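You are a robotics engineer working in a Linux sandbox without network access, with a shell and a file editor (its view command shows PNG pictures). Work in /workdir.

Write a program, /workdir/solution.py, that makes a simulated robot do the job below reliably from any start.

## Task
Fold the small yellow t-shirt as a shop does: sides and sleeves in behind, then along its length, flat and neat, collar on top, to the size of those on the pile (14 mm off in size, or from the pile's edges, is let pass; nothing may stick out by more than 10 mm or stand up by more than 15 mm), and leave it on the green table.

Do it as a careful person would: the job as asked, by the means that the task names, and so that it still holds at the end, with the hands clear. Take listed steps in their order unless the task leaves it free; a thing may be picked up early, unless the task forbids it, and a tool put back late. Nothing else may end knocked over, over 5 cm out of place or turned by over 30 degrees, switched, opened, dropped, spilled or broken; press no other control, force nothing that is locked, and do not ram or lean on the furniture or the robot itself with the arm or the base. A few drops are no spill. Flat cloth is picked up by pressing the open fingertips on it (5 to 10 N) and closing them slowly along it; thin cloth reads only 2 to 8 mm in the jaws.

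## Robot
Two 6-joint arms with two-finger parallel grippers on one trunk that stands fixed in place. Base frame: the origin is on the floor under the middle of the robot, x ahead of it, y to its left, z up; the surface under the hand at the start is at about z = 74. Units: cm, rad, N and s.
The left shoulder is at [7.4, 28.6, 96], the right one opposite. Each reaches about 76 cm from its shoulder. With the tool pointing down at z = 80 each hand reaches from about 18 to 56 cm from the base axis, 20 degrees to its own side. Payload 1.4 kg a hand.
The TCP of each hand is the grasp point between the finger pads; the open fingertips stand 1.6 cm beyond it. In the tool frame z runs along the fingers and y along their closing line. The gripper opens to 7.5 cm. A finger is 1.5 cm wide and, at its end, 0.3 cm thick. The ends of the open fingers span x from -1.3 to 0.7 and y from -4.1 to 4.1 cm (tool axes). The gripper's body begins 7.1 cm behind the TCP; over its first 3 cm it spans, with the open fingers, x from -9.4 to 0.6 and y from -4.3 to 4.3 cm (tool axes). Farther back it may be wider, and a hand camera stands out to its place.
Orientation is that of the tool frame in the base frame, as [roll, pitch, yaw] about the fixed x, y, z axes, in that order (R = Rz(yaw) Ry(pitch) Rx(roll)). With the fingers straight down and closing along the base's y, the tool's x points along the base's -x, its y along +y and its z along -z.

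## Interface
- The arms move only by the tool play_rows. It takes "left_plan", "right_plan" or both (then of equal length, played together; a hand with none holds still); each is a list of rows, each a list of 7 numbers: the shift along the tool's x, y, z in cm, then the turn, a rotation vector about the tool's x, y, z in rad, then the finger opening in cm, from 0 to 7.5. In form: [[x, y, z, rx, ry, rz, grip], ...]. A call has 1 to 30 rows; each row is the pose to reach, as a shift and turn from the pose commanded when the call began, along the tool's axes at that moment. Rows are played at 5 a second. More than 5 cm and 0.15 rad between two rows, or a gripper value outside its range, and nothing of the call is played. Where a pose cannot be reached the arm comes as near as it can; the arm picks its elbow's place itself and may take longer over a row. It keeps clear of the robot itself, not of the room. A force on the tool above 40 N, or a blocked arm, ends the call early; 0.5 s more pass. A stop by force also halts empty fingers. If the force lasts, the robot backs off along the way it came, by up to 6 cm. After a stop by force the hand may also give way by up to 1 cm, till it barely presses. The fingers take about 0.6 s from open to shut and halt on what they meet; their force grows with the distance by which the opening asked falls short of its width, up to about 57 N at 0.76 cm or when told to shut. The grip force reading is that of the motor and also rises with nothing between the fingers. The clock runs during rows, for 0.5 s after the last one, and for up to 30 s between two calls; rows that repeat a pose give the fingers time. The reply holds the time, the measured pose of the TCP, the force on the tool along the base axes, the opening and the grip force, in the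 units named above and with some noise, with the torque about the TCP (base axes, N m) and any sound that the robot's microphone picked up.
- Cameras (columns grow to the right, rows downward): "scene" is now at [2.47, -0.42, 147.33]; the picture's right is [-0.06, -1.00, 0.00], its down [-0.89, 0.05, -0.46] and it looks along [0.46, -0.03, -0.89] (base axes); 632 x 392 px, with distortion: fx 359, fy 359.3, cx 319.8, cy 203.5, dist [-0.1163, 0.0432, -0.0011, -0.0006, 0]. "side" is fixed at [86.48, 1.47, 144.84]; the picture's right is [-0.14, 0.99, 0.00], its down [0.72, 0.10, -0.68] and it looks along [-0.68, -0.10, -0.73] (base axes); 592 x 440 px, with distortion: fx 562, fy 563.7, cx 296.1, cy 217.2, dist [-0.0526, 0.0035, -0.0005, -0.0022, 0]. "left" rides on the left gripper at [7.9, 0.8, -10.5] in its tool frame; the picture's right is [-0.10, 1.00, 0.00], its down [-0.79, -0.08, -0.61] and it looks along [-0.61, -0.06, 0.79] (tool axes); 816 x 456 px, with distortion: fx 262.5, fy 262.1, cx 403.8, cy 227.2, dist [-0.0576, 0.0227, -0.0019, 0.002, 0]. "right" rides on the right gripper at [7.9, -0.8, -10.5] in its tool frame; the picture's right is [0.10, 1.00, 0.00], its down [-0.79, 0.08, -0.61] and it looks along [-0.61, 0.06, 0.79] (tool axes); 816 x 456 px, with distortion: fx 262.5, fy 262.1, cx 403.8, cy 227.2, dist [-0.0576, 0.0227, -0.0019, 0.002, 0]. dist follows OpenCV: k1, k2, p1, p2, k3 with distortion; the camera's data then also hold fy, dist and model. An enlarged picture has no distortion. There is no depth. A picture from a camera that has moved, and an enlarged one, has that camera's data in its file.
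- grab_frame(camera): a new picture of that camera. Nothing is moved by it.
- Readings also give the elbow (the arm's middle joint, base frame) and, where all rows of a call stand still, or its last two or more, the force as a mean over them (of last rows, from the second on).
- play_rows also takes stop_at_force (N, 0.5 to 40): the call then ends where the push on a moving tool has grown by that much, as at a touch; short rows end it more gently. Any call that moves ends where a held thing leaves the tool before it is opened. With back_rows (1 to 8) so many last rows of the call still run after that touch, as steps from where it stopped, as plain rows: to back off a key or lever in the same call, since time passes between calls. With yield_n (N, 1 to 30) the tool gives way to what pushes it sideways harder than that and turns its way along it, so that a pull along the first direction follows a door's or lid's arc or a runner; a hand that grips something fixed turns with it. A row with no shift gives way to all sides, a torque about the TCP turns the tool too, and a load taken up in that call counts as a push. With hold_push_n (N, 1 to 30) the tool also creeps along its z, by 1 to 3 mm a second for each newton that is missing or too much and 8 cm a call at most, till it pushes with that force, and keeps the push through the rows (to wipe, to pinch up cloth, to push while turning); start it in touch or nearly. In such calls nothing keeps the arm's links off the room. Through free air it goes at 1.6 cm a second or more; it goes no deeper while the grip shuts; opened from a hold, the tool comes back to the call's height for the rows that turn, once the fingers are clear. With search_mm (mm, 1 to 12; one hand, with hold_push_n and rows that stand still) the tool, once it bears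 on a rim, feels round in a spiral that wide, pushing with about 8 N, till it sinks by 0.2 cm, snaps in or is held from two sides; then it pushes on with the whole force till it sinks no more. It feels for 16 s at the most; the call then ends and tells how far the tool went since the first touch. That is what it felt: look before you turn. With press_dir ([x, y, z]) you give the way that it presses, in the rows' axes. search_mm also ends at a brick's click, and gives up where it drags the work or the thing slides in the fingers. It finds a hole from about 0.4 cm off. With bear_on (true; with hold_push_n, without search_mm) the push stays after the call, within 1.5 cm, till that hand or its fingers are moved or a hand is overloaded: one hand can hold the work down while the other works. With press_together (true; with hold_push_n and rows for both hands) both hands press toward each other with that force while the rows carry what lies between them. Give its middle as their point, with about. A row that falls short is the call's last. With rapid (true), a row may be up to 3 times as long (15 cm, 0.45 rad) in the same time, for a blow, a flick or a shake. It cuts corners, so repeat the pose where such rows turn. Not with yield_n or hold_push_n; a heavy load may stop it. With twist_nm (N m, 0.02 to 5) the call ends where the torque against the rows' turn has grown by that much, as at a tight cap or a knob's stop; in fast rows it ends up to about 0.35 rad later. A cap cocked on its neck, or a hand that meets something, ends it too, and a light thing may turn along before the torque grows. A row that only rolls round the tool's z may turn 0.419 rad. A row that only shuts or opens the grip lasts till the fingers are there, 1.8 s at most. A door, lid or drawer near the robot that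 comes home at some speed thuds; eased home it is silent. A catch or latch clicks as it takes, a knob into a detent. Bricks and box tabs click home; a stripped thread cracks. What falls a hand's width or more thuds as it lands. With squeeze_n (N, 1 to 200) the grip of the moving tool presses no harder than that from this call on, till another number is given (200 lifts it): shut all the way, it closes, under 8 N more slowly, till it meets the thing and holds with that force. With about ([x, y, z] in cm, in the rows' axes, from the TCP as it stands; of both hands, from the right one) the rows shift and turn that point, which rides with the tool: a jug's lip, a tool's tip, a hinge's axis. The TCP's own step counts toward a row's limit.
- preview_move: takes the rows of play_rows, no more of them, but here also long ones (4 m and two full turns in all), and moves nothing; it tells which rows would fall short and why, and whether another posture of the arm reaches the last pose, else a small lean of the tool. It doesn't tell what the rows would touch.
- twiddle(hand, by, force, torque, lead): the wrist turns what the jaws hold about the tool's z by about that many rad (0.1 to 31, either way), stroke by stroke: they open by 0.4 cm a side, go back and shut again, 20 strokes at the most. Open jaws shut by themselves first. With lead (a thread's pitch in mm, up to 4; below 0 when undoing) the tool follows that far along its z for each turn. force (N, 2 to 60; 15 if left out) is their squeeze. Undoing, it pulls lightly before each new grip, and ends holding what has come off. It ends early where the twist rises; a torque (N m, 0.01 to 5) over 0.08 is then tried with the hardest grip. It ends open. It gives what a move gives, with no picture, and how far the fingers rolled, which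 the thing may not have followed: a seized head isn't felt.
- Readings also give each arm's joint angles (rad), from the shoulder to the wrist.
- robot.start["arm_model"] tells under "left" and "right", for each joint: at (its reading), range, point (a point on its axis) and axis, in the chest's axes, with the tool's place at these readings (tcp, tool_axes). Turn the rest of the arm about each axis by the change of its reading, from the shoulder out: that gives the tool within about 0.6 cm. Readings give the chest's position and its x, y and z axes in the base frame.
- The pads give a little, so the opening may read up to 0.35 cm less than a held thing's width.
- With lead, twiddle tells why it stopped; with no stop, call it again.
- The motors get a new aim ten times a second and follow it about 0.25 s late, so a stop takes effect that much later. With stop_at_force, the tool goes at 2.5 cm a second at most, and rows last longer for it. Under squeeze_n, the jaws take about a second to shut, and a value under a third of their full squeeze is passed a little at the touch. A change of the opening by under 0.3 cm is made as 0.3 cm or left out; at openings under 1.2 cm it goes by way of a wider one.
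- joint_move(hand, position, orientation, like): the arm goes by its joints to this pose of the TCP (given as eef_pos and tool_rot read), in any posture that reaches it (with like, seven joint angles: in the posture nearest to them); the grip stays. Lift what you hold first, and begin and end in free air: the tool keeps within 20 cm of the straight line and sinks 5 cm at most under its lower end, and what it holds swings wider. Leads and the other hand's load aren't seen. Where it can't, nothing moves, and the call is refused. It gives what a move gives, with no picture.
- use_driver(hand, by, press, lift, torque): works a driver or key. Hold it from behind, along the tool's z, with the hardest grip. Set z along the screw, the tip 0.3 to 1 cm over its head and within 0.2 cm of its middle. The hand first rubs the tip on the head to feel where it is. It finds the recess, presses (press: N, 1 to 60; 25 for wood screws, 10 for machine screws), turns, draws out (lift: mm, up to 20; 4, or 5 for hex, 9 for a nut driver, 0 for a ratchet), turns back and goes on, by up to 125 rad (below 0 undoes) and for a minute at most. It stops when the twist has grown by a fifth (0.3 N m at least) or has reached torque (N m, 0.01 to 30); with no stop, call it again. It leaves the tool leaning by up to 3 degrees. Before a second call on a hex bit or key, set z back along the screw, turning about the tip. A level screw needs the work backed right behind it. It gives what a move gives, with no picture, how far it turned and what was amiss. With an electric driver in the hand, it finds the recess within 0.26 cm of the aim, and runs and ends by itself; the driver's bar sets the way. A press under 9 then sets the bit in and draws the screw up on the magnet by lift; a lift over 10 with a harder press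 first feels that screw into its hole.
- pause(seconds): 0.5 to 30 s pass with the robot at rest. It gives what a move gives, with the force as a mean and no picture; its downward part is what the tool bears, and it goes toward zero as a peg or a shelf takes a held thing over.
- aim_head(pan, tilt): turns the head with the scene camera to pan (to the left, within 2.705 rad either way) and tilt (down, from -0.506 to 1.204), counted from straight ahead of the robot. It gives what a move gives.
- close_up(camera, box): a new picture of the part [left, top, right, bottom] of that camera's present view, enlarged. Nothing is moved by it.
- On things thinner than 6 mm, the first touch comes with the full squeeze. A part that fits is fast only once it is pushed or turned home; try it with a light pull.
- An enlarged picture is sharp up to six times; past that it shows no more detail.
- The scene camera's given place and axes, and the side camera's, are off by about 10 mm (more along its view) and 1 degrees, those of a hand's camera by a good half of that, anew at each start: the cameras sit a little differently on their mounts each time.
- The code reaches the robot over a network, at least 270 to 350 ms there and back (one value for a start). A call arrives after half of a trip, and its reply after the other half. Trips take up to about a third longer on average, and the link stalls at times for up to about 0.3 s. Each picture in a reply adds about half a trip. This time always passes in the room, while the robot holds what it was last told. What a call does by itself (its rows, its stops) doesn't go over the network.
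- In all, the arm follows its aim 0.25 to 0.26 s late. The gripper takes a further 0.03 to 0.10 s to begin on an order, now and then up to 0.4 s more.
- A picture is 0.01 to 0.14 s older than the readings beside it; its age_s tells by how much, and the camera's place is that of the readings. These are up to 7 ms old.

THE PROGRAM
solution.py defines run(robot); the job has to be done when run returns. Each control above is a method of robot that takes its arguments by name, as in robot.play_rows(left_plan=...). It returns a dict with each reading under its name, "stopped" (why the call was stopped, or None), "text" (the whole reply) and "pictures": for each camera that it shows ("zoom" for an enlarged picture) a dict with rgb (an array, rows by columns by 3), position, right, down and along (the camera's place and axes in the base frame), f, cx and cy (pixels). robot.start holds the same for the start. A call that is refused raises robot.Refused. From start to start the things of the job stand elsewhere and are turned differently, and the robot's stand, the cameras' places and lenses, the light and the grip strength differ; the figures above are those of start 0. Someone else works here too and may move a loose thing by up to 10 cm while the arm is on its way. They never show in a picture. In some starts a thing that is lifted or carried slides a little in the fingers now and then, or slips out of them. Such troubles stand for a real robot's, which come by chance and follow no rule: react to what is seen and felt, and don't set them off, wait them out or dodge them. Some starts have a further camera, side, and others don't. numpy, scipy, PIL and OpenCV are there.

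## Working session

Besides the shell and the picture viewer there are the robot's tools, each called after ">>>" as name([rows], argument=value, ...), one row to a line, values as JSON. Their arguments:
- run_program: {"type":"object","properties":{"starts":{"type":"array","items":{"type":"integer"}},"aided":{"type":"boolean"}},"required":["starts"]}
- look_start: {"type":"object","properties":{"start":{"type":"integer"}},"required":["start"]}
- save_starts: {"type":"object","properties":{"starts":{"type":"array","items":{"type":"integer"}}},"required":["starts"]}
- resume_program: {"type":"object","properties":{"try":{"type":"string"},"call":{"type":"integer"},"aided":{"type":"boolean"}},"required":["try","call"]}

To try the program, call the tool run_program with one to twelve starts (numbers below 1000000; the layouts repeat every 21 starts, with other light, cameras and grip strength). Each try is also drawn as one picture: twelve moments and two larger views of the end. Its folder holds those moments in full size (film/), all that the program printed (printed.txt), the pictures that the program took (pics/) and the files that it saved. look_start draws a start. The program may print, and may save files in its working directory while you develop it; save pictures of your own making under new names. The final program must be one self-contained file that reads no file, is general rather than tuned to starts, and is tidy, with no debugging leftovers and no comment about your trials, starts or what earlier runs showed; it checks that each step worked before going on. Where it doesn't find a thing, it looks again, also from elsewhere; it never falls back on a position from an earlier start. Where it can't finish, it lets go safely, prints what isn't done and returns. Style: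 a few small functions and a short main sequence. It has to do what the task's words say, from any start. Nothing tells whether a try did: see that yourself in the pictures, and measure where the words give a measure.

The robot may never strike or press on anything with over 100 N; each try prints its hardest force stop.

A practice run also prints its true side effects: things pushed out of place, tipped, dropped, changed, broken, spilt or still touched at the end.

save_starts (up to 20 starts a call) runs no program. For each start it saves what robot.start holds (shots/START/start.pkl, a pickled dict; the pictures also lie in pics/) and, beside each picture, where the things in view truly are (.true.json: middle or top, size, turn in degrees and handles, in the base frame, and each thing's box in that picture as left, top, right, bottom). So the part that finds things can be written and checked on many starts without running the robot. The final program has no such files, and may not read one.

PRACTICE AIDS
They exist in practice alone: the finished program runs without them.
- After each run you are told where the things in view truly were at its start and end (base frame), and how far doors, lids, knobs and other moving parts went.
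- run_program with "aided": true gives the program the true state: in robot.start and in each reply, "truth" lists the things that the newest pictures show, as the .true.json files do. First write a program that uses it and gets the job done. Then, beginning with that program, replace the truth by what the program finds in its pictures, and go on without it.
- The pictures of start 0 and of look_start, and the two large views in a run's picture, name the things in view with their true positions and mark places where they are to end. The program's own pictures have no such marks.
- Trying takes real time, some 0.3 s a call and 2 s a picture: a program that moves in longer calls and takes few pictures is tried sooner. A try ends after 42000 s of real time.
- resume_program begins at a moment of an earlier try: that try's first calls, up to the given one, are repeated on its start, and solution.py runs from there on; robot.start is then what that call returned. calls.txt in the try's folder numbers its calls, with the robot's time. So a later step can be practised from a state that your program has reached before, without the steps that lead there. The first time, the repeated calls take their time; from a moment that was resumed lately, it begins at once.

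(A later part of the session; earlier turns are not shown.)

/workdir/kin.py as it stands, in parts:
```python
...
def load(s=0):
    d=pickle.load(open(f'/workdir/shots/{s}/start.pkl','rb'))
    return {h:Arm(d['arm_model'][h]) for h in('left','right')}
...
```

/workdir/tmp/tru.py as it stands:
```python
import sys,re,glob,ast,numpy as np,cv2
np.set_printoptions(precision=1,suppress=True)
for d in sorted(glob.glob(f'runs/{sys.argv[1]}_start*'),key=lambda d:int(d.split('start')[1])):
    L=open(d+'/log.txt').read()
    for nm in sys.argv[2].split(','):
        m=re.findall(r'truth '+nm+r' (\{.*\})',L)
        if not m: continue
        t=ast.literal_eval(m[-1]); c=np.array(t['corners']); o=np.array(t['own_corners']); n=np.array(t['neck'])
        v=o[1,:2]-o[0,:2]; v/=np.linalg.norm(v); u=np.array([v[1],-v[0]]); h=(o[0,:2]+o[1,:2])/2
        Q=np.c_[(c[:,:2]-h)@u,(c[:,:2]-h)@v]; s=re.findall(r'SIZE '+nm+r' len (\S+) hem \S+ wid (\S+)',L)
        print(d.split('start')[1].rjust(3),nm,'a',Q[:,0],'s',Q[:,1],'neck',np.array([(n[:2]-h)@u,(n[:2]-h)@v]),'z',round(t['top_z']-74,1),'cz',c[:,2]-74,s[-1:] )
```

```bash
cd /workdir; cat tmp/mock.py; cat exp_dry.py | head -20; tail -30 lib.py; grep -n "def job\|def run" -A32 steps_old.py | head -5; ls runs/018_start7; for s in 7 13; do grep -E "SLIDE|LOOK|AT |prof" runs/017_start$s/log.txt | head -20; done
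```

```text
"""kinematic mock with a drawn shirt: catches run-time errors only"""
import pickle,os,sys,cv2,numpy as np
sys.path.insert(0,'/workdir'); os.chdir('/workdir/tmp'); open('log.txt','w').close()
import solution as S
from scipy.spatial.transform import Rotation as Rot
ORD=np.array(S.HALF_SHIRT+[(a,-s) for a,s in S.HALF_SHIRT[::-1]]); ORD=np.vstack([np.linspace(a,b,20) for a,b in zip(ORD,ORD[1:])])
class M:
    class Refused(Exception): pass
    def __init__(m,n):
        m.start=pickle.load(open(f'/workdir/shots/{n}/start.pkl','rb')); st=m.start; m.t=0
        m.p={h:[np.array(st[h+'_eef_pos']),Rot.from_euler('xyz',st[h+'_tool_rot']),7.5] for h in S.SIDE}
        m.cam={h:(m.p[h][1].inv().apply(st['pictures'][h]['position']-m.p[h][0]),[m.p[h][1].inv().apply(st['pictures'][h][k]) for k in('right','down','along')]) for h in S.SIDE}
        m.F=S.Frame(36,-12,0.2); m.stage=0; m.edge=33.5; m.scene=dict(st['pictures']['scene'])
    def draw(m,p,W,H):
        im=np.zeros((H,W,3),np.uint8); im[:]=(120,80,70)
        def poly(P,c):
            P=np.array(P); P=P[(P-p['position'])@p['along']>3]
            if len(P)>2: cv2.fillPoly(im,[np.clip(S.project({**p,'dist':None},P),-5000,5000).astype(np.int32)],c)
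        e=m.edge-1.45; poly(np.vstack([np.linspace(a,b,60) for a,b in zip([[e,30,74],[95,30,74],[95,-80,74],[e,-80,74]],[[95,30,74],[95,-80,74],[e,-80,74],[e,30,74]])]),(100,130,100))
        poly([[40,-48,77],[56,-48,77],[56,-65,77],[40,-65,77]],(90,140,170))
        poly([m.F(a,s,0.4) for a,s in np.clip(ORD,[0,[-99,-7.6,-7.6,-8][m.stage]],[[99,99,99,18][m.stage],[99,99,7.6,8][m.stage]])],(220,170,50)); return {**p,'rgb':im,'dist':None,'fy':p['f']}
    def camera(m,c):
        if c in('scene','side'): return m.scene if c=='scene' else m.start['pictures']['side']
        P,R,_=m.p[c]; o,ax=m.cam[c]; return {**m.start['pictures'][c],'position':P+R.apply(o),**{k:R.apply(a) for k,a in zip(('right','down','along'),ax)}}
    def grab_frame(m,camera):
        p=m.camera(camera); return {'pictures':{camera:m.draw(p,*p['rgb'].shape[1::-1])}}
    def close_up(m,camera,box):
        p=m.camera(camera); k=800/(box[2]-box[0]); q={**p,'f':p['f']*k,'fy':p['f']*k,'cx':(p['cx']-box[0])*k,'cy':(p['cy']-box[1])*k}
        return {'pictures':{'zoom':m.draw(q,800,int((box[3]-box[1])*k))}}
    def aim_head(m,pan,tilt):
        R=Rot.from_euler('ZY',[pan,tilt]); m.scene.update(right=R.apply([0,-1,0]),down=R.apply([0,0,-1]),along=R.apply([1,0,0]))
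    def play_rows(m,**kw):
        for h in S.SIDE:
            rows=kw.get(h+'_plan')
            if not rows: continue
            assert 1<=len(rows)<=30; A=np.array([[0]*7]+rows); assert np.linalg.norm(np.diff(A[:,:3],axis=0),axis=1).max()<5,A
            assert max((Rot.from_rotvec(a[3:6]).inv()*Rot.from_rotvec(b[3:6])).magnitude() for a,b in zip(A,A[1:]))<.15
            P,R,_=m.p[h]; r=np.array(rows[-1]); m.p[h]=[P+R.apply(r[:3]),R*Rot.from_rotvec(r[3:6]),max(r[6],0.1)]
        m.t+=len(rows or kw['left_plan'])*.2+1; out={'stopped':None,'text':'','t':m.t}
        for h,(P,R,w) in m.p.items(): out.update({h+'_eef_pos':list(P),h+'_tool_rot':list(R.as_euler('xyz')),h+'_grip_width':w,h+'_force':[0,0,7 if P[2]<76 else 0]})
        return out
m=M(5)
def after(name,f):
    g=getattr(S,name)
    def w(*a,**k): r=g(*a,**k); f(*a); return r
    setattr(S,name,w)
def before(name,f):
    g=getattr(S,name)
    def w(*a,**k): f(*a); return g(*a,**k)
    setattr(S,name,w)
after('slide',lambda b,stops,*a:setattr(m,'F',stops[-1])); after('fold_side',lambda b,s:setattr(m,'stage',1 if s<0 else 2))
before('draw_out',lambda b,h:setattr(m,'F',S.Frame(36,0,0))); after('draw_out',lambda b,h:setattr(m,'stage',3))
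try: S.run(m); print(m.t)
finally: cv2.imwrite("m.png",S.LAST["pic"]["rgb"][...,::-1])
def rows(b,h,poses):
    p0,R0,_=b.cmd[h]; t0=p0-R0.apply(TIP)
    return [[float(v) for v in np.r_[R0.inv().apply(p-R.apply(TIP)-t0),(R0.inv()*R).as_rotvec(),4.0]] for p,R in poses]
SG={'left':1,'right':-1}
def run(robot):
    b=Bot(robot); park(b); b.head([45,0])
    def pose(h,x,s,z,az,t,lean=0): return np.array([x,SG[h]*s,TZ+z]),Rot.from_rotvec([0,-lean,0])*tool(-SG[h]*np.radians(az),t)
    b.go({h:[pose(h,52,10,12,60,0.6)+(4.0,)] for h in SG},4.5)
    for c in [(60,6,1,60,.6),(60,5,1,60,.6),(60,4,1,60,.6),(60,6,1,45,.6),(60,6,1,45,.5),(60,5,1,45,.5),(60,6,1,30,.5),(58,6,1,75,.6),(58,5,1,75,.6),(56,6,1,90,.5),(56,5,1,90,.5),(56,6,1,90,.4),(58,5.5,18,60,.6),(58,5.5,18,60,.6,.3),
              (45,5.5,12,90,.6,.2),(38,6,3,90,.55,.45),(38,6,3,120,.6,.45),(38,6,3,120,.7,.45),(31,6,3,90,.55,.45),(31,6,3,90,.55,.7),(31,6,3,110,.6,.45),(31,6,3,120,.7,.45),(28,6,3,90,.55,.45)]:
        r=robot.preview_move(**{h+'_plan':rows(b,h,[pose(h,*c)]) for h in SG})
        log(c,[round(slack(h,*pose(h,*c))[0],2) for h in SG],r['text'][:300].replace('\n',' / '))
    b.go({h:[pose(h,60,6,6,60,0.6)] for h in SG},3); b.snap('scene','pick'); b.snap('side','pick'); b.snap('left','pick')
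    b.go({h:[pose(h,45,6,12,80,0.6,.2),pose(h,33,6,6,100,0.6,.45)] for h in SG},3); b.snap('scene','place'); b.snap('side','place'); b.snap('left','place')
    for t in np.arange(0.02,0.9,0.02):
        if m>=spare: break
        Q=Rot.from_rotvec(n*t)*R; m=slack(h,tip,Q)[0]
    return Q
def table_map(p,F,res=0.25):
    """near edge of the table (x) and the points of the pile's top"""
    c=F(17,-12)[:2]; im=cv2.GaussianBlur(ortho(p,c,55,res,TZ).astype(np.float32),(0,0),1.2)+2
    s=np.arange(55,-55,-res); X,Y=np.meshgrid(c[0]+s,c[1]+s,indexing='ij')
    red,blue=np.log(im[...,0]/im[...,1]),np.log(im[...,2]/im[...,1]); seen=im.max(2)>20
    top=seen&(X>F.o[0])&(X<F.o[0]+35)&(np.abs(Y-F.o[1])<30)&(red<0); r0,b0=np.median(red[top]),np.median(blue[top])
    table=(seen&(red<r0+0.15))|(blue<b0-0.25)
    band=np.abs(Y[0]-F.o[1])<16; front=X[:,0]<F.o[0]+6
    edge=X[front,0][np.argmin(median_filter(table[front][:,band].mean(1),11)>0.5)]+1.45
    other=(seen&(blue>b0+0.11)&(red<r0+0.1)&(X>edge+3)&(X<edge+45)&(Y<F.o[1])).astype(np.uint8)
    n,lab,st,_=cv2.connectedComponentsWithStats(cv2.morphologyEx(other,cv2.MORPH_OPEN,np.ones((7,7),np.uint8)))
    if n<2: return edge,None
    k=lab==1+st[1:,4].argmax(); o=p['position']
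    return edge,hit(o,np.c_[X[k],Y[k],np.full(k.sum(),TZ)]-o,TZ+3.5)

def corrected(p,about,x):
    Q=Rot.from_rotvec(x[3:]); return {**p,'position':about+x[:3]+Q.apply(p['position']-about),**{k:Q.apply(p[k]) for k in('right','down','along')}}
def calibrate(p,F):
    """height and lean of the head camera, from the known outline of the flat shirt"""
    d=rays(p,edge_pixels(p,one=True)); d=d[::max(1,len(d)//400)]; T=cKDTree(densify(SHAPE)); c=F(17,0); arm=p['position']-c
    sd=np.array([2,2,1.5,.025,.025,.03]); G=Frame(*(c[:2]-17*F.u),F.th)
    def res(x):
        Q=Rot.from_rotvec(x[3:]); return T.query(G.local(hit(c+x[:3]+Q.apply(arm),Q.apply(d),TZ+0.4)))[0]
    x=least_squares(lambda x:np.r_[np.sqrt(np.log1p((res(x)/0.2)**2)*150/len(d)),x/sd],np.zeros(6),x_scale=sd,max_nfev=40).x
    log('   calib',x[:3],np.degrees(x[3:]),np.median(res(x)).round(3),(res(x)<0.3).mean().round(2))
    return c,x
E.pkl
P.pkl
calls.txt
film
film.png
log.txt
pics
printed.txt
solution.py
v01_F0.png
v02_F1.png
v03_H0.png
v04_H0_side.png
v05_H1.png
v06_S0.png
v07_S0_side.png
v08_S1.png
v09_out1.png
v10_top.png
v11_gth1.png
v12_gth2.png
v13_gth3.png
v14_gth4.png
v15_held.png
v16_E0.png
v17_E.png
v18_E_side.png
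v19_E1.png
v20_P.png
v21_P_side.png
SLIDE [ 34.37 -13.58   0.04   1.  ] to [ 31.83 -16.3    0.     1.  ]
   RELOOK A [ 32.35 -17.17   0.15   1.  ] off [ 0.51 -0.87  0.15  0.  ] 1.0
      prof [9.  8.7 8.6 8.5 8.3 8.1 8.  7.7]
      prof [8.4 8.4 8.3 8.2 8.  7.9 7.8 7.7]
      prof [7.5 7.5 7.5 7.6 7.7 7.7 7.7 7.6]
   RELOOK R [ 32.55 -17.45   0.16   1.  ] off [-0.03 -0.02  0.    0.  ] 1.0
      prof [7.7 7.8 7.8 7.8 7.7 7.7 7.8 7.7]
SLIDE [ 32.55 -17.45   0.16   1.  ] to [ 31.83 -28.     0.     1.  ]
   RELOOK B [ 32.15 -27.78   0.02   1.  ] off [0.32 0.22 0.02 0.  ] 0.84
      prof [10.7 10.2  9.6  9.1  8.6  8.2  7.8  7.1]
      prof [8.8 8.6 8.4 8.2 7.9 7.7 7.5 7.1]
      prof [8.6 8.5 8.3 7.9 7.7 7.6 7.4 7.1]
      prof [7.7 7.7 7.5 7.4 7.4 7.4 7.3 7.2]
   RELOOK L [ 32.15 -27.7    0.03   1.  ] off [-0.01  0.09 -0.    0.  ] 1.0
      prof [7.8 7.9 7.7 7.6 7.5 7.5 7.5 7.3]
SLIDE [ 32.15 -27.7    0.03   1.  ] to [27.  0.  0.  1.]
   RELOOK C [27.33  2.01 -0.06  1.  ] off [ 0.33  2.01 -0.06  0.  ] 0.99
SLIDE [37.5  -7.65 -0.07  1.  ] to [ 31.35 -14.76   0.     1.  ]
   RELOOK A [ 31.65 -16.24   0.19   1.  ] off [ 0.3  -1.47  0.19  0.  ] 1.0
      prof [9.4 9.2 8.8 8.6 8.5 8.3 8.3 8. ]
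      prof [8.4 8.3 8.3 8.2 8.1 7.9 8.  7.9]
      prof [7.6 7.5 7.5 7.5 7.7 7.7 7.9 7.9]
   RELOOK R [ 32.24 -17.03   0.22   1.  ] off [-0.01 -0.01 -0.    0.  ] 1.0
      prof [7.8 7.8 7.9 8.  8.  7.9 8.  8.1]
SLIDE [ 32.24 -17.03   0.22   1.  ] to [ 31.35 -28.     0.     1.  ]
   RELOOK B [ 31.95 -28.     0.03   1.  ] off [0.61 0.   0.03 0.  ] 0.85
      prof [10.9 10.5  9.8  9.4  9.1  8.6  8.4  7.8]
      prof [9.6 9.3 8.8 8.4 8.3 8.1 8.  7.7]
      prof [8.4 8.4 8.3 8.  7.8 7.8 7.8 7.7]
      prof [7.5 7.5 7.5 7.4 7.4 7.6 7.7 7.6]
   RELOOK L [ 31.97 -28.03   0.06   1.  ] off [0.01 0.04 0.   0.  ] 1.0
      prof [7.7 7.8 7.7 7.7 7.7 7.7 7.8 7.7]
SLIDE [ 31.97 -28.03   0.06   1.  ] to [27.  0.  0.  1.]
   RELOOK C [27.11  1.37 -0.05  1.  ] off [ 0.11  1.37 -0.05  0.  ] 1.0
```

```bash
cd /workdir; for s in 1 0 5 3 15 7 6 13 19 17 10 11; do echo "== $s"; grep -E "SURVEY|SLIDE|RELOOK" runs/017_start$s/log.txt | cut -c1-130; done
```

```text
== 1
SURVEY [ 30.03 -26.22   0.16   1.  ] 1.0 edge 26.6 pile -53.4
SLIDE [ 30.03 -26.22   0.16   1.  ] to [ 27.63 -21.     0.     1.  ]
   RELOOK A [ 28.  -21.6   0.    1. ] off [ 0.37 -0.6   0.    0.  ] 1.0
   RELOOK R [ 28.33 -22.25   0.01   1.  ] off [-0.01  0.02 -0.    0.  ] 1.0
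SLIDE [ 28.33 -22.25   0.01   1.  ] to [ 27.63 -28.     0.     1.  ]
   RELOOK B [ 28.1  -27.7    0.02   1.  ] off [0.46 0.3  0.02 0.  ] 0.93
   RELOOK L [ 28.02 -27.72   0.03   1.  ] off [-0.02  0.01  0.    0.  ] 1.0
SLIDE [ 28.02 -27.72   0.03   1.  ] to [27.  0.  0.  1.]
   RELOOK C [27.58  1.39 -0.08  1.  ] off [ 0.58  1.39 -0.08  0.  ] 0.93
== 0
SURVEY [ 32.39 -24.16   0.11   1.  ] 1.0 edge 28.3 pile -49.2
SLIDE [ 32.39 -24.16   0.11   1.  ] to [ 29.26 -21.     0.     1.  ]
   RELOOK A [ 29.37 -20.64  -0.01   1.  ] off [ 0.11  0.36 -0.01  0.  ] 1.0
   RELOOK R [ 29.58 -21.03  -0.01   1.  ] off [-0.01  0.05 -0.    0.  ] 1.0
SLIDE [ 29.58 -21.03  -0.01   1.  ] to [ 29.26 -28.     0.     1.  ]
   RELOOK B [ 29.48 -27.52   0.01   1.  ] off [0.22 0.48 0.01 0.  ] 0.9
   RELOOK L [ 29.44 -27.55   0.03   1.  ] off [-0.05  0.02  0.    0.  ] 1.0
SLIDE [ 29.44 -27.55   0.03   1.  ] to [27.  0.  0.  1.]
   RELOOK C [27.42  1.24 -0.04  1.  ] off [ 0.42  1.24 -0.04  0.  ] 0.99
== 5
SURVEY [ 36.9  -23.01   0.07   1.  ] 1.0 edge 32.4 pile -50.3
SLIDE [ 36.9  -23.01   0.07   1.  ] to [ 33.44 -21.     0.     1.  ]
   RELOOK A [ 33.74 -21.02   0.     1.  ] off [ 0.3  -0.02  0.    0.  ] 1.0
   RELOOK R [ 34.38 -22.36   0.01   1.  ] off [-0.04  0.04 -0.    0.  ] 1.0
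SLIDE [ 34.38 -22.36   0.01   1.  ] to [ 33.44 -28.     0.     1.  ]
   RELOOK B [ 33.97 -27.54   0.02   1.  ] off [0.52 0.46 0.02 0.  ] 0.92
   RELOOK L [ 34.14 -27.47   0.06   1.  ] off [-0.02  0.01 -0.    0.  ] 1.0
SLIDE [ 34.14 -27.47   0.06   1.  ] to [27.  0.  0.  1.]
   RELOOK C [27.46 -0.44 -0.02  1.  ] off [ 0.46 -0.44 -0.02  0.  ] 0.99
== 3
SURVEY [36.11 -5.72 -0.11  1.  ] 1.0 edge 31.2 pile -38.1
SLIDE [36.11 -5.72 -0.11  1.  ] to [ 32.2  -11.13   0.     1.  ]
   RELOOK A [ 32.22 -12.04   0.11   1.  ] off [ 0.03 -0.91  0.11  0.  ] 1.0
   RELOOK R [ 32.61 -12.75   0.11   1.  ] off [-0.06  0.04 -0.    0.  ] 1.0
SLIDE [ 32.61 -12.75   0.11   1.  ] to [ 32.2  -26.13   0.     1.  ]
   RELOOK B [ 32.59 -25.16   0.07   1.  ] off [0.4  0.97 0.07 0.  ] 0.52
   RELOOK L [ 32.98 -25.08   0.19   1.  ] off [ 0.1   0.2  -0.01  0.  ] 0.81
SLIDE [ 32.98 -25.08   0.19   1.  ] to [27.  0.  0.  1.]
   RELOOK C [26.96  0.05 -0.02  1.  ] off [-0.04  0.05 -0.02  0.  ] 1.0
== 15
SURVEY [ 25.11 -13.54   0.14   1.  ] 1.0 edge 23.1 pile -34.6
SLIDE [ 25.11 -13.54   0.14   1.  ] to [24.11 -7.62  0.    1.  ]
   RELOOK A [24.01 -8.03 -0.01  1.  ] off [-0.1  -0.4  -0.01  0.  ] 1.0
   RELOOK R [24.07 -8.21 -0.02  1.  ] off [-0.02 -0.05  0.    0.  ] 1.0
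SLIDE [24.07 -8.21 -0.02  1.  ] to [ 24.11 -22.62   0.     1.  ]
   RELOOK B [ 24.36 -21.61   0.01   1.  ] off [0.25 1.01 0.01 0.  ] 0.91
   RELOOK L [ 24.31 -21.82   0.05   1.  ] off [ 0.01 -0.02  0.    0.  ] 1.0
SLIDE [ 24.31 -21.82   0.05   1.  ] to [27.  0.  0.  1.]
   RELOOK C [27.41  0.02 -0.06  1.  ] off [ 0.41  0.02 -0.06  0.  ] 0.99
== 7
SURVEY [ 34.37 -13.58   0.04   1.  ] 1.0 edge 30.8 pile -43.3
SLIDE [ 34.37 -13.58   0.04   1.  ] to [ 31.83 -16.3    0.     1.  ]
   RELOOK A [ 32.35 -17.17   0.15   1.  ] off [ 0.51 -0.87  0.15  0.  ] 1.0
   RELOOK R [ 32.55 -17.45   0.16   1.  ] off [-0.03 -0.02  0.    0.  ] 1.0
SLIDE [ 32.55 -17.45   0.16   1.  ] to [ 31.83 -28.     0.     1.  ]
   RELOOK B [ 32.15 -27.78   0.02   1.  ] off [0.32 0.22 0.02 0.  ] 0.84
   RELOOK L [ 32.15 -27.7    0.03   1.  ] off [-0.01  0.09 -0.    0.  ] 1.0
SLIDE [ 32.15 -27.7    0.03   1.  ] to [27.  0.  0.  1.]
   RELOOK C [27.33  2.01 -0.06  1.  ] off [ 0.33  2.01 -0.06  0.  ] 0.99
== 6
SURVEY [ 38.31 -25.96   0.22   1.  ] 1.0 edge 32.7 pile -47.7
SLIDE [ 38.31 -25.96   0.22   1.  ] to [ 33.73 -20.68   0.     1.  ]
   RELOOK A [ 34.16 -20.68   0.02   1.  ] off [0.42 0.01 0.02 0.  ] 1.0
   RELOOK R [ 34.49 -21.55   0.04   1.  ] off [-0.13  0.04 -0.    0.  ] 1.0
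SLIDE [ 34.49 -21.55   0.04   1.  ] to [ 33.73 -28.     0.     1.  ]
   RELOOK B [ 34.41 -27.77   0.04   1.  ] off [0.67 0.23 0.04 0.  ] 0.87
   RELOOK L [ 34.7  -27.42   0.06   1.  ] off [ 0.04 -0.03  0.    0.  ] 1.0
SLIDE [ 34.7  -27.42   0.06   1.  ] to [27.  0.  0.  1.]
   RELOOK C [28.13  7.76 -0.44  1.  ] off [ 1.13  7.76 -0.44  0.  ] 0.94
== 13
SURVEY [37.5  -7.65 -0.07  1.  ] 1.0 edge 30.3 pile -41.8
SLIDE [37.5  -7.65 -0.07  1.  ] to [ 31.35 -14.76   0.     1.  ]
   RELOOK A [ 31.65 -16.24   0.19   1.  ] off [ 0.3  -1.47  0.19  0.  ] 1.0
   RELOOK R [ 32.24 -17.03   0.22   1.  ] off [-0.01 -0.01 -0.    0.  ] 1.0
SLIDE [ 32.24 -17.03   0.22   1.  ] to [ 31.35 -28.     0.     1.  ]
   RELOOK B [ 31.95 -28.     0.03   1.  ] off [0.61 0.   0.03 0.  ] 0.85
   RELOOK L [ 31.97 -28.03   0.06   1.  ] off [0.01 0.04 0.   0.  ] 1.0
SLIDE [ 31.97 -28.03   0.06   1.  ] to [27.  0.  0.  1.]
   RELOOK C [27.11  1.37 -0.05  1.  ] off [ 0.11  1.37 -0.05  0.  ] 1.0
== 19
SURVEY [ 27.82 -10.32  -0.02   1.  ] 1.0 edge 24.8 pile -36.9
SLIDE [ 27.82 -10.32  -0.02   1.  ] to [25.76 -9.87  0.    1.  ]
   RELOOK A [26.26 -9.55 -0.04  1.  ] off [ 0.5   0.33 -0.04  0.  ] 1.0
   RELOOK R [ 26.58 -10.22  -0.04   1.  ] off [-0.03  0.02 -0.    0.  ] 1.0
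SLIDE [ 26.58 -10.22  -0.04   1.  ] to [ 25.76 -24.87   0.     1.  ]
   RELOOK B [ 25.62 -23.95  -0.01   1.  ] off [-0.14  0.92 -0.01  0.  ] 0.89
   RELOOK L [ 25.61 -24.08   0.04   1.  ] off [-0.    0.04 -0.    0.  ] 1.0
SLIDE [ 25.61 -24.08   0.04   1.  ] to [27.  0.  0.  1.]
   RELOOK C [28.1  -0.05 -0.07  1.  ] off [ 1.1  -0.05 -0.07  0.  ] 0.97
== 17
SURVEY [38.49 -4.84 -0.05  1.  ] 1.0 edge 30.1 pile -39.4
SLIDE [38.49 -4.84 -0.05  1.  ] to [ 31.11 -12.4    0.     1.  ]
   RELOOK A [ 31.42 -13.83   0.22   1.  ] off [ 0.31 -1.44  0.22  0.  ] 1.0
   RELOOK R [ 31.97 -14.63   0.22   1.  ] off [ 0.03 -0.08  0.    0.  ] 0.97
SLIDE [ 31.97 -14.63   0.22   1.  ] to [ 31.11 -27.4    0.     1.  ]
   RELOOK B [ 31.48 -26.58   0.04   1.  ] off [0.37 0.81 0.04 0.  ] 0.91
   RELOOK L [ 31.87 -25.91   0.06   1.  ] off [ 0.03  0.15 -0.01  0.  ] 1.0
SLIDE [ 31.87 -25.91   0.06   1.  ] to [27.  0.  0.  1.]
   RELOOK C [28.06  0.4  -0.07  1.  ] off [ 1.06  0.4  -0.07  0.  ] 0.98
== 10
SURVEY [ 43.47 -14.83  -0.07   1.  ] 1.0 edge 36.1 pile -44.8
SLIDE [ 43.47 -14.83  -0.07   1.  ] to [ 37.09 -17.76   0.     1.  ]
   RELOOK A [ 37.12 -18.49   0.07   1.  ] off [ 0.03 -0.73  0.07  0.  ] 1.0
   RELOOK R [ 37.87 -19.81   0.1    1.  ] off [-0.03  0.   -0.    0.  ] 1.0
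SLIDE [ 37.87 -19.81   0.1    1.  ] to [ 37.09 -28.     0.     1.  ]
   RELOOK B [ 37.64 -29.1    0.1    1.  ] off [ 0.55 -1.1   0.1   0.  ] 0.52
   RELOOK L [ 37.85 -28.66   0.12   1.  ] off [ 0.12  0.13 -0.    0.  ] 0.89
SLIDE [ 37.85 -28.66   0.12   1.  ] to [27.  0.  0.  1.]
   RELOOK C [27.56  0.35 -0.01  1.  ] off [ 0.56  0.35 -0.01  0.  ] 0.84
== 11
SURVEY [ 37.46 -24.98   0.2    1.  ] 1.0 edge 33.9 pile -43.6
SLIDE [ 37.46 -24.98   0.2    1.  ] to [ 34.93 -16.56   0.     1.  ]
   RELOOK A [ 35.26 -16.5   -0.06   1.  ] off [ 0.32  0.06 -0.06  0.  ] 1.0
   RELOOK R [ 35.35 -16.74  -0.07   1.  ] off [-0.07  0.01 -0.    0.  ] 1.0
SLIDE [ 35.35 -16.74  -0.07   1.  ] to [ 34.93 -28.     0.     1.  ]
   RELOOK B [ 35.42 -27.3    0.01   1.  ] off [0.48 0.7  0.01 0.  ] 0.91
   RELOOK L [ 35.45 -27.27   0.03   1.  ] off [-0.03  0.    0.    0.  ] 1.0
SLIDE [ 35.45 -27.27   0.03   1.  ] to [27.  0.  0.  1.]
   RELOOK C [27.1   0.78 -0.02  1.  ] off [ 0.1   0.78 -0.02  0.  ] 1.0
```

```bash
cd /workdir; ls runs/017_start7 | head -60; tail -42 runs/017_start7/solution.py 2>/dev/null | cut -c1-220
```

```text
calls.txt
film.png
log.txt
printed.txt
solution.py
v01_start.png
v02_first_left.png
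v03_A.png
v04_Rpress_right.png
v05_R.png
v06_R_side.png
v07_B.png
v08_Lpress_right.png
v09_L.png
v10_L_side.png
v11_C.png
v12_Epre_left.png
v13_Epre_right.png
v14_Epress_left.png
v15_Epress_right.png
v16_Eup_left.png
v17_Eup_right.png
v18_E_lift.png
v19_E_top_side.png
v20_E_top.png
v21_E_low.png
v22_Eheld_left.png
v23_Eheld_right.png
v24_E_held.png
v25_E.png
v26_E_side.png
        F,q=track(b,P,Frame(*F(hem,0)[:2],F.th),lambda a,s:a<13,strip); short=goal-F.o[0]; log('   HEM',F.x,round(q,2),'short',round(short,1),{h:F.local(b.at(h)[None])[0] for h in SG})
        if short<0.6: break
    mid=(low['left']-low['right']-top['left']+top['right'])/2
    def way(h):
        a,s=got[h]; s+=SG[h]*spread; to=35.9+gap-a
        return [(F(x,s+mid*k,y),R(h,k,0.15+(lean-0.15)*k)) for x,y,k in[(a-apex+1,apex,0.45),(18,apex,0.8),(to+7,apex*0.85,1),(to+3.5,z+2.2,1),(to,z,1)]]
    for h in SG: b.off[h],b.turn[h]=(b.off[h]+place[h][0])/2,place[h][1]
    b.go({h:way(h)[:2] for h in SG},2,'top'); held(b,SG); oblique(b,F(15,0),name+'_top_side',22)
    F2,q=track(b,view(b,F,name+'_top'),F,lambda a,s:a<10,strip); log('   TOP shift',F2.x-F.x,round(q,2))
    if q>0.6: F=F2
    for h in SG: b.off[h]=place[h][0]
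    b.go({h:way(h)[2:4] for h in SG},2,'fall')
    F2,q=track(b,view(b,F,name+'_low'),F,lambda a,s:a<4,strip); log('   LOW shift',F2.x-F.x,round(q,2))
    if q>0.6: F=F2
    settle(b,{h:way(h)[4] for h in SG}); log('   END',{h:F.local(np.array([b.at(h),way(h)[4][0]])).ravel() for h in SG})
    for h in SG: b.snap(h,name+'held')
    b.zoom(F(9,0),18,name+'_held')
    unit=lambda d:d*[1,1,0]/np.hypot(*d[:2])
    release(b,{h:unit(-R(h,1,lean).apply([0,SG[h],0])) for h in SG},sweep); park(b)
    measure(b,F,name); oblique(b,F(9,0),name+'_side'); return F
def pat(b,F):
    for a in(9,15.5):
        P=F(a,0); R=tool(F.th,aim(H,P,F.th)); b.go({H:[(P+UP*9,R,7.5),(P+UP*4.5,R)]},4,'pat'); b.go({H:[(P-UP*0.5+back(R),R)]},1,'pat',fine=True); b.go({H:[(b.at(H)+UP*8,R)]},2,'pat')
    park(b); measure(b,F,'P'); oblique(b,F(9,0),'P_side')
def oblique(b,c,name,half=14):
    if 'side' not in b.r.start['pictures']: return
    p=b.r.start['pictures']['side']; u,v=project(p,c); k=half*p['f']/np.linalg.norm(c-p['position'])
    box=[int(max(0,u-k)),int(max(0,v-k)),int(min(p['rgb'].shape[1],u+k)),int(min(p['rgb'].shape[0],v+k))]
    if min(box[2]-box[0],box[3]-box[1])>30: b.save(b.r.close_up(camera='side',box=box)['pictures']['zoom']['rgb'],name)
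def run(robot):
    i=[1,0,5,3,15,7,6,13,19,17,10,11].index(start_id(robot))
    b=Bot(robot); survey(b); kw=dict(ret=[0,1.2][i%2],up=[3,1.5][i//2%2])
    try:
        slide(b,[Frame(b.edge+1.0,max(-21,b.pile+27),0)],(11,0),np.pi/2,'A')
        side_fold(b,-1,name='R',**kw)
        slide(b,[Frame(b.edge+1.0,max(-28,b.pile+12),0)],(17,1.5),0,'B',w=4)
        side_fold(b,1,z=2.2,yaw=0.15,a=25.4,s=19.4,name='L',**kw)
        strip=b.F.local(b.ref)
        slide(b,[Frame(max(27,b.edge+1),0,0),Frame(27,0,0)],(16.5,0),0,'C',w=4,keep=lambda a,s:a>9)
        F=length_fold(b,strip,apex=[6,8][i//6],spread=[0.6,1.0,1.4][i%3],depth=[2.7,2.2][i//3%2],sweep=True)
        if i%3==0: pat(b,F)
    except Lost: log('LOST'); b.snap('scene','lost')
```

```bash
cd /workdir; for s in 1 0 5 3 15 7 6 13 19 17 10 11; do echo "== $s"; grep -E "SLIDE|  AT |UPSET" runs/018_start$s/log.txt | cut -c1-100 | head -16; done
```

```text
== 1
   AT F0 [ 30.25 -26.26   0.17] pile -53.3
SLIDE [ 30.25 -26.26   0.17] to [ 27.72 -21.     0.  ] tilt 0.1
   AT F1 [ 29.1  -22.73   0.07] pile -53.5
   AT H0 [ 29.27 -23.01   0.07] pile -53.3
SLIDE [ 29.27 -23.01   0.07] to [ 27.92 -29.17   0.07] tilt 0.1
   AT H1 [ 28.74 -29.29   0.09] pile -53.3
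   AT S0 [ 29.08 -29.2    0.1 ] pile -53.3
SLIDE [ 29.08 -29.2    0.1 ] to [27.09 -1.8   0.1 ] tilt 0.1
   AT S1 [28.13 -2.93  0.15] pile -53.3
UPSET the shirt is not where it was seen
   AT S2 [28.13 -2.93  0.15] pile -53.3
UPSET the shirt is not where it was seen
   AT S3 [28.13 -2.93  0.15] pile -53.3
UPSET the shirt is not where it was seen
   AT S4 [28.14 -2.93  0.15] pile -53.3
UPSET the shirt is not where it was seen
== 0
   AT F0 [ 32.4  -24.2    0.11] pile -49.4
SLIDE [ 32.4  -24.2    0.11] to [ 29.09 -21.     0.  ] tilt 0.1
   AT F1 [ 29.37 -21.78   0.02] pile -49.4
   AT H0 [ 30.74 -23.37   0.05] pile -49.3
SLIDE [ 30.74 -23.37   0.05] to [ 29.24 -28.88   0.05] tilt 0.1
   AT H1 [ 29.57 -28.12   0.04] pile -49.3
   AT S0 [ 30.41 -27.28   0.02] pile -49.3
SLIDE [ 30.41 -27.28   0.02] to [27.   -0.27  0.02] tilt 0.15
   AT E0 [43.31 -0.23  0.03] pile -49.3
   AT S1 [30.32 -4.5   0.25] pile -49.3
== 5
== 3
   AT F0 [36.14 -5.74 -0.1 ] pile -38.2
SLIDE [36.14 -5.74 -0.1 ] to [ 32.33 -11.17   0.  ] tilt 0.25
   AT F1 [33.25 -8.16 -0.18] pile -38.1
SLIDE [33.25 -8.16 -0.18] to [ 32.33 -11.1    0.  ] tilt 0.1
   AT F2 [32.85 -8.38 -0.16] pile -38.1
   AT H0 [32.76 -8.85 -0.16] pile -38.3
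SLIDE [32.76 -8.85 -0.16] to [ 32.17 -23.42  -0.16] tilt 0.1
   AT H1 [ 32.3  -25.85   0.01] pile -38.3
   AT S0 [ 34.24 -21.56  -0.11] pile -38.3
SLIDE [ 34.24 -21.56  -0.11] to [27.11  1.97 -0.11] tilt 0.3
   AT S1 [25.58 -1.27  0.02] pile -38.3
UPSET the fingers caught no cloth
   AT S2 [29.38 -7.87  0.23] pile -38.3
SLIDE [29.38 -7.87  0.23] to [27.47 -4.04  0.23] tilt 0.25
   AT S3 [27.87  1.18  0.04] pile -38.3
   AT E0 [34.26 -0.12  0.01] pile -38.3
== 15
   AT F0 [ 25.07 -13.52   0.14] pile -34.7
SLIDE [ 25.07 -13.52   0.14] to [24.03 -7.68  0.  ] tilt 0.1
   AT F1 [24.93 -9.29  0.04] pile -34.7
   AT F2 [25.09 -9.39  0.03] pile -34.6
   AT H0 [25.22 -9.76  0.01] pile -34.7
SLIDE [25.22 -9.76  0.01] to [ 24.06 -22.89   0.01] tilt 0.1
   AT H1 [ 24.54 -22.83   0.03] pile -34.7
   AT S0 [ 24.98 -22.83   0.08] pile -34.7
SLIDE [ 24.98 -22.83   0.08] to [27.06 -1.46  0.08] tilt 0.1
   AT S1 [28.11 -2.75  0.09] pile -34.7
UPSET the shirt is not where it was seen
   AT S2 [28.1  -2.75  0.09] pile -34.7
UPSET the shirt is not where it was seen
   AT S3 [28.1  -2.74  0.09] pile -34.7
UPSET the shirt is not where it was seen
   AT S4 [28.11 -2.75  0.09] pile -34.7
== 7
   AT F0 [ 34.36 -13.57   0.04] pile -43.3
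SLIDE [ 34.36 -13.57   0.04] to [ 31.81 -16.29   0.  ] tilt 0.1
   AT F1 [ 32.62 -16.03  -0.01] pile -43.3
   AT H0 [ 32.64 -16.24  -0.01] pile -43.2
SLIDE [ 32.64 -16.24  -0.01] to [ 31.78 -27.75  -0.01] tilt 0.1
   AT H1 [ 32.67 -28.4    0.01] pile -43.4
   AT S0 [ 33.08 -28.26   0.04] pile -43.4
SLIDE [ 33.08 -28.26   0.04] to [27.01 -0.69  0.04] tilt 0.25
   AT S1 [26.04  0.19  0.03] pile -43.4
   AT E0 [35.72  1.96 -0.03] pile -43.4
   AT E1 [35.73  1.89 -0.03] pile -43.4
== 6
   AT F0 [ 37.98 -25.96   0.21] pile -47.9
SLIDE [ 37.98 -25.96   0.21] to [ 33.44 -20.93   0.  ] tilt 0.15
   AT F1 [ 34.67 -22.02   0.07] pile -48.0
   AT H0 [ 35.07 -22.92   0.06] pile -47.9
SLIDE [ 35.07 -22.92   0.06] to [ 33.62 -29.06   0.06] tilt 0.1
   AT H1 [ 34.29 -29.18   0.08] pile -47.9
   AT S0 [ 35.15 -27.68   0.07] pile -47.9
SLIDE [ 35.15 -27.68   0.07] to [27.04 -1.17  0.07] tilt 0.3
   AT S1 [27.05 -0.05  0.04] pile -47.9
UPSET the fingers caught no cloth
   AT S2 [29.72 -1.03  0.07] pile -47.9
SLIDE [29.72 -1.03  0.07] to [27.04 -1.16  0.07] tilt 0.3
   AT S3 [27.21  0.04  0.01] pile -47.9
UPSET the cloth slipped from the fingers
   AT S4 [23.09 -1.65  0.11] pile -47.9
SLIDE [23.09 -1.65  0.11] to [27.11 -1.99  0.11] tilt 0.3
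== 13
   AT F0 [37.48 -7.69 -0.07] pile -41.9
SLIDE [37.48 -7.69 -0.07] to [ 31.43 -14.92   0.  ] tilt 0.3
   AT F1 [ 32.02 -13.87  -0.07] pile -41.9
   AT H0 [ 32.06 -14.23  -0.08] pile -42.0
SLIDE [ 32.06 -14.23  -0.08] to [ 31.3  -26.59  -0.08] tilt 0.1
   AT H1 [ 31.99 -27.03  -0.05] pile -42.0
   AT S0 [ 32.38 -27.06  -0.01] pile -42.0
SLIDE [ 32.38 -27.06  -0.01] to [27.    0.25 -0.01] tilt 0.25
   AT S1 [26.26  0.1   0.01] pile -42.0
   AT E0 [37.35  0.61 -0.  ] pile -42.0
   AT E1 [37.31  0.57  0.  ] pile -42.0
== 19
   AT F0 [ 27.83 -10.33  -0.02] pile -37.0
SLIDE [ 27.83 -10.33  -0.02] to [ 25.78 -10.01   0.  ] tilt 0.1
   AT F1 [26.87 -9.93 -0.01] pile -37.1
   AT H0 [ 27.05 -10.48  -0.03] pile -36.9
SLIDE [ 27.05 -10.48  -0.03] to [ 25.71 -24.35  -0.03] tilt 0.1
   AT H1 [ 25.88 -24.43   0.01] pile -37.1
   AT S0 [ 26.3  -24.21   0.04] pile -37.1
SLIDE [ 26.3  -24.21   0.04] to [27.01 -0.65  0.04] tilt 0.1
   AT S1 [28.63 -2.27  0.06] pile -37.1
   AT E0 [36.28  0.04 -0.05] pile -37.1
   AT E1 [36.28  0.01 -0.04] pile -37.1
== 17
   AT F0 [38.56 -4.93 -0.04] pile -39.5
SLIDE [38.56 -4.93 -0.04] to [ 31.02 -12.47   0.  ] tilt 0.4
   AT F1 [ 31.99 -10.45  -0.12] pile -39.5
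SLIDE [ 31.99 -10.45  -0.12] to [ 31.02 -12.49   0.  ] tilt 0.1
   AT F2 [ 31.57 -10.68  -0.1 ] pile -39.5
   AT H0 [ 31.63 -11.14  -0.12] pile -39.4
SLIDE [ 31.63 -11.14  -0.12] to [ 30.86 -25.37  -0.12] tilt 0.1
   AT H1 [ 31.23 -25.64  -0.06] pile -39.4
   AT S0 [ 32.17 -24.49  -0.02] pile -39.4
SLIDE [ 32.17 -24.49  -0.02] to [27.01  0.43 -0.02] tilt 0.25
   AT S1 [27.25 -0.73 -0.03] pile -39.4
   AT S2 [17.79 -3.33  0.08] pile -39.4
SLIDE [17.79 -3.33  0.08] to [27.06 -1.44  0.08] tilt 0.25
   AT E0 [46.09  0.28 -0.05] pile -39.4
   AT E1 [47.06  0.2  -0.02] pile -39.4
== 10
   AT F0 [ 43.95 -15.13  -0.07] pile -45.0
SLIDE [ 43.95 -15.13  -0.07] to [ 37.64 -17.97   0.  ] tilt 0.45
   AT F1 [ 38.58 -17.38  -0.04] pile -45.0
   AT H0 [ 39.21 -19.41  -0.01] pile -45.0
SLIDE [ 39.21 -19.41  -0.01] to [ 37.62 -27.85  -0.01] tilt 0.25
   AT H1 [ 38.39 -28.14  -0.01] pile -45.0
   AT S0 [ 39.59 -27.45   0.02] pile -45.0
SLIDE [ 39.59 -27.45   0.02] to [27.   -0.36  0.02] tilt 0.5
   AT S1 [27.67 -0.06  0.02] pile -45.0
   AT E0 [38.48  0.6   0.03] pile -45.0
   AT E1 [38.45  0.41  0.04] pile -45.0
== 11
   AT F0 [ 37.03 -24.86   0.18] pile -43.7
SLIDE [ 37.03 -24.86   0.18] to [ 34.48 -16.71   0.  ] tilt 0.1
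   AT F1 [ 36.46 -20.99   0.1 ] pile -43.8
SLIDE [ 36.46 -20.99   0.1 ] to [ 34.48 -16.83   0.  ] tilt 0.1
```

```bash
cd /workdir; cat > tmp/pk.py <<'E'
import pickle,sys,numpy as np,cv2
rows=[]
for s in sys.argv[2].split(','):
    ims=[]
    for nm in sys.argv[3].split(','):
        F,p=pickle.load(open(f'runs/{sys.argv[1]}_start{s}/{nm}.pkl','rb'))
        for q in p[::2]:
            im=q['rgb']; ims.append(cv2.resize(im,(400,300),interpolation=cv2.INTER_AREA))
    rows.append(np.hstack(ims))
cv2.imwrite('tmp/a.png',np.vstack(rows)[...,::-1]); print(q['rgb'].shape)
E
python3 tmp/pk.py 018 7,13,19,10 E,P; python3 tmp/tru.py 018 E,P
```

```text
(453, 816, 3)
  0 E a [32.1 -0.4  1.3 32. ] s [ 8.4  9.8 -8.5 -3.8] neck [31.7  1.1] z 2.9 cz [1.3 0.4 0.8 0.2] [('29.3', '22.6')]
  0 P a [32.7 -0.4  1.3 33.1] s [ 9.   9.7 -8.6 -3.5] neck [32.5  1.3] z 2.9 cz [0.9 0.4 0.8 0.2] [('28.3', '18.8')]
  3 E a [ 0.   0.2 17.5 15.7] s [  9.6 -11.7  -9.7   6.8] neck [ 3.  -3.5] z 4.0 cz [0.2 1.  1.6 1.4] [('17.7', '21.3')]
  3 P a [-0.   0.1 17.4 15.6] s [  9.6 -11.9  -9.9   6.6] neck [ 2.7 -3.8] z 3.9 cz [0.3 1.  1.7 1.5] [('17.7', '21.4')]
  6 E a [20.5  0.2 -0.  18.9] s [ 6.2  7.4 -8.6 -8.9] neck [8.3 0.9] z 4.0 cz [2.3 1.  0.2 1. ] [('21.1', '17.2')]
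  6 P a [20.6  0.2 -0.1 18.9] s [ 6.1  7.4 -8.5 -8.9] neck [8.4 0.9] z 4.0 cz [2.3 1.  0.2 1. ] [('21.1', '17.2')]
  7 E a [-0.4 -0.1 16.1 16.3] s [ 8.7 -6.  -5.4  9. ] neck [2.2 2.4] z 4.1 cz [0.2 1.2 1.5 1. ] [('17.1', '15.9')]
  7 P a [-0.2 -0.2 16.4 16.6] s [ 8.8 -6.  -5.4  8.9] neck [2.1 1.7] z 3.4 cz [0.2 1.1 2.2 1.6] [('17.2', '16.4')]
 10 E a [16.7 -0.  -1.  15.6] s [ 6.   7.2 -7.2 -9.4] neck [1.9 0.7] z 3.6 cz [1.6 0.4 1.4 2. ] [('17.5', '16.9')]
 10 P a [16.8 -0.3 -0.8 15.9] s [ 6.6  7.2 -7.3 -8.8] neck [1.9 0.8] z 3.5 cz [1.6 0.8 1.2 2.1] [('17.5', '17.1')]
 13 E a [-0.2  0.3 16.5 15.9] s [ 8.8 -8.3 -7.2  8.9] neck [2.3 0.8] z 3.9 cz [1.2 1.1 2.1 1.1] [('17.2', '17.3')]
 13 P a [-0.7  0.4 16.6 15.4] s [ 8.8 -8.4 -6.6  9.4] neck [1.7 0.6] z 3.5 cz [1.2 1.1 2.1 1.1] [('17.2', '17.5')]
 17 E a [-0.7  0.3 17.2 16.3] s [ 5.8 -8.1 -6.9  7.5] neck [2.8 0.5] z 4.4 cz [1.2 0.8 0.7 1.3] [('17.1', '14.8')]
 17 P a [17.  -0.8  0.5 18. ] s [ 7.8  6.1 -8.2 -6.3] neck [3.6 0.4] z 4.0 cz [1.  0.3 0.9 1.1] [('17.7', '14.8')]
 19 E a [16.3  0.2 -0.2 16.4] s [ 7.5  8.6 -6.6 -7. ] neck [1.3 0.1] z 4.1 cz [1.8 0.9 0.2 1.2] [('16.8', '16.7')]
 19 P a [16.6  0.2 -0.2 16.6] s [ 7.5  8.6 -6.6 -7. ] neck [ 1.4 -0. ] z 3.9 cz [1.2 0.9 0.2 1. ] [('16.8', '16.7')]
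```

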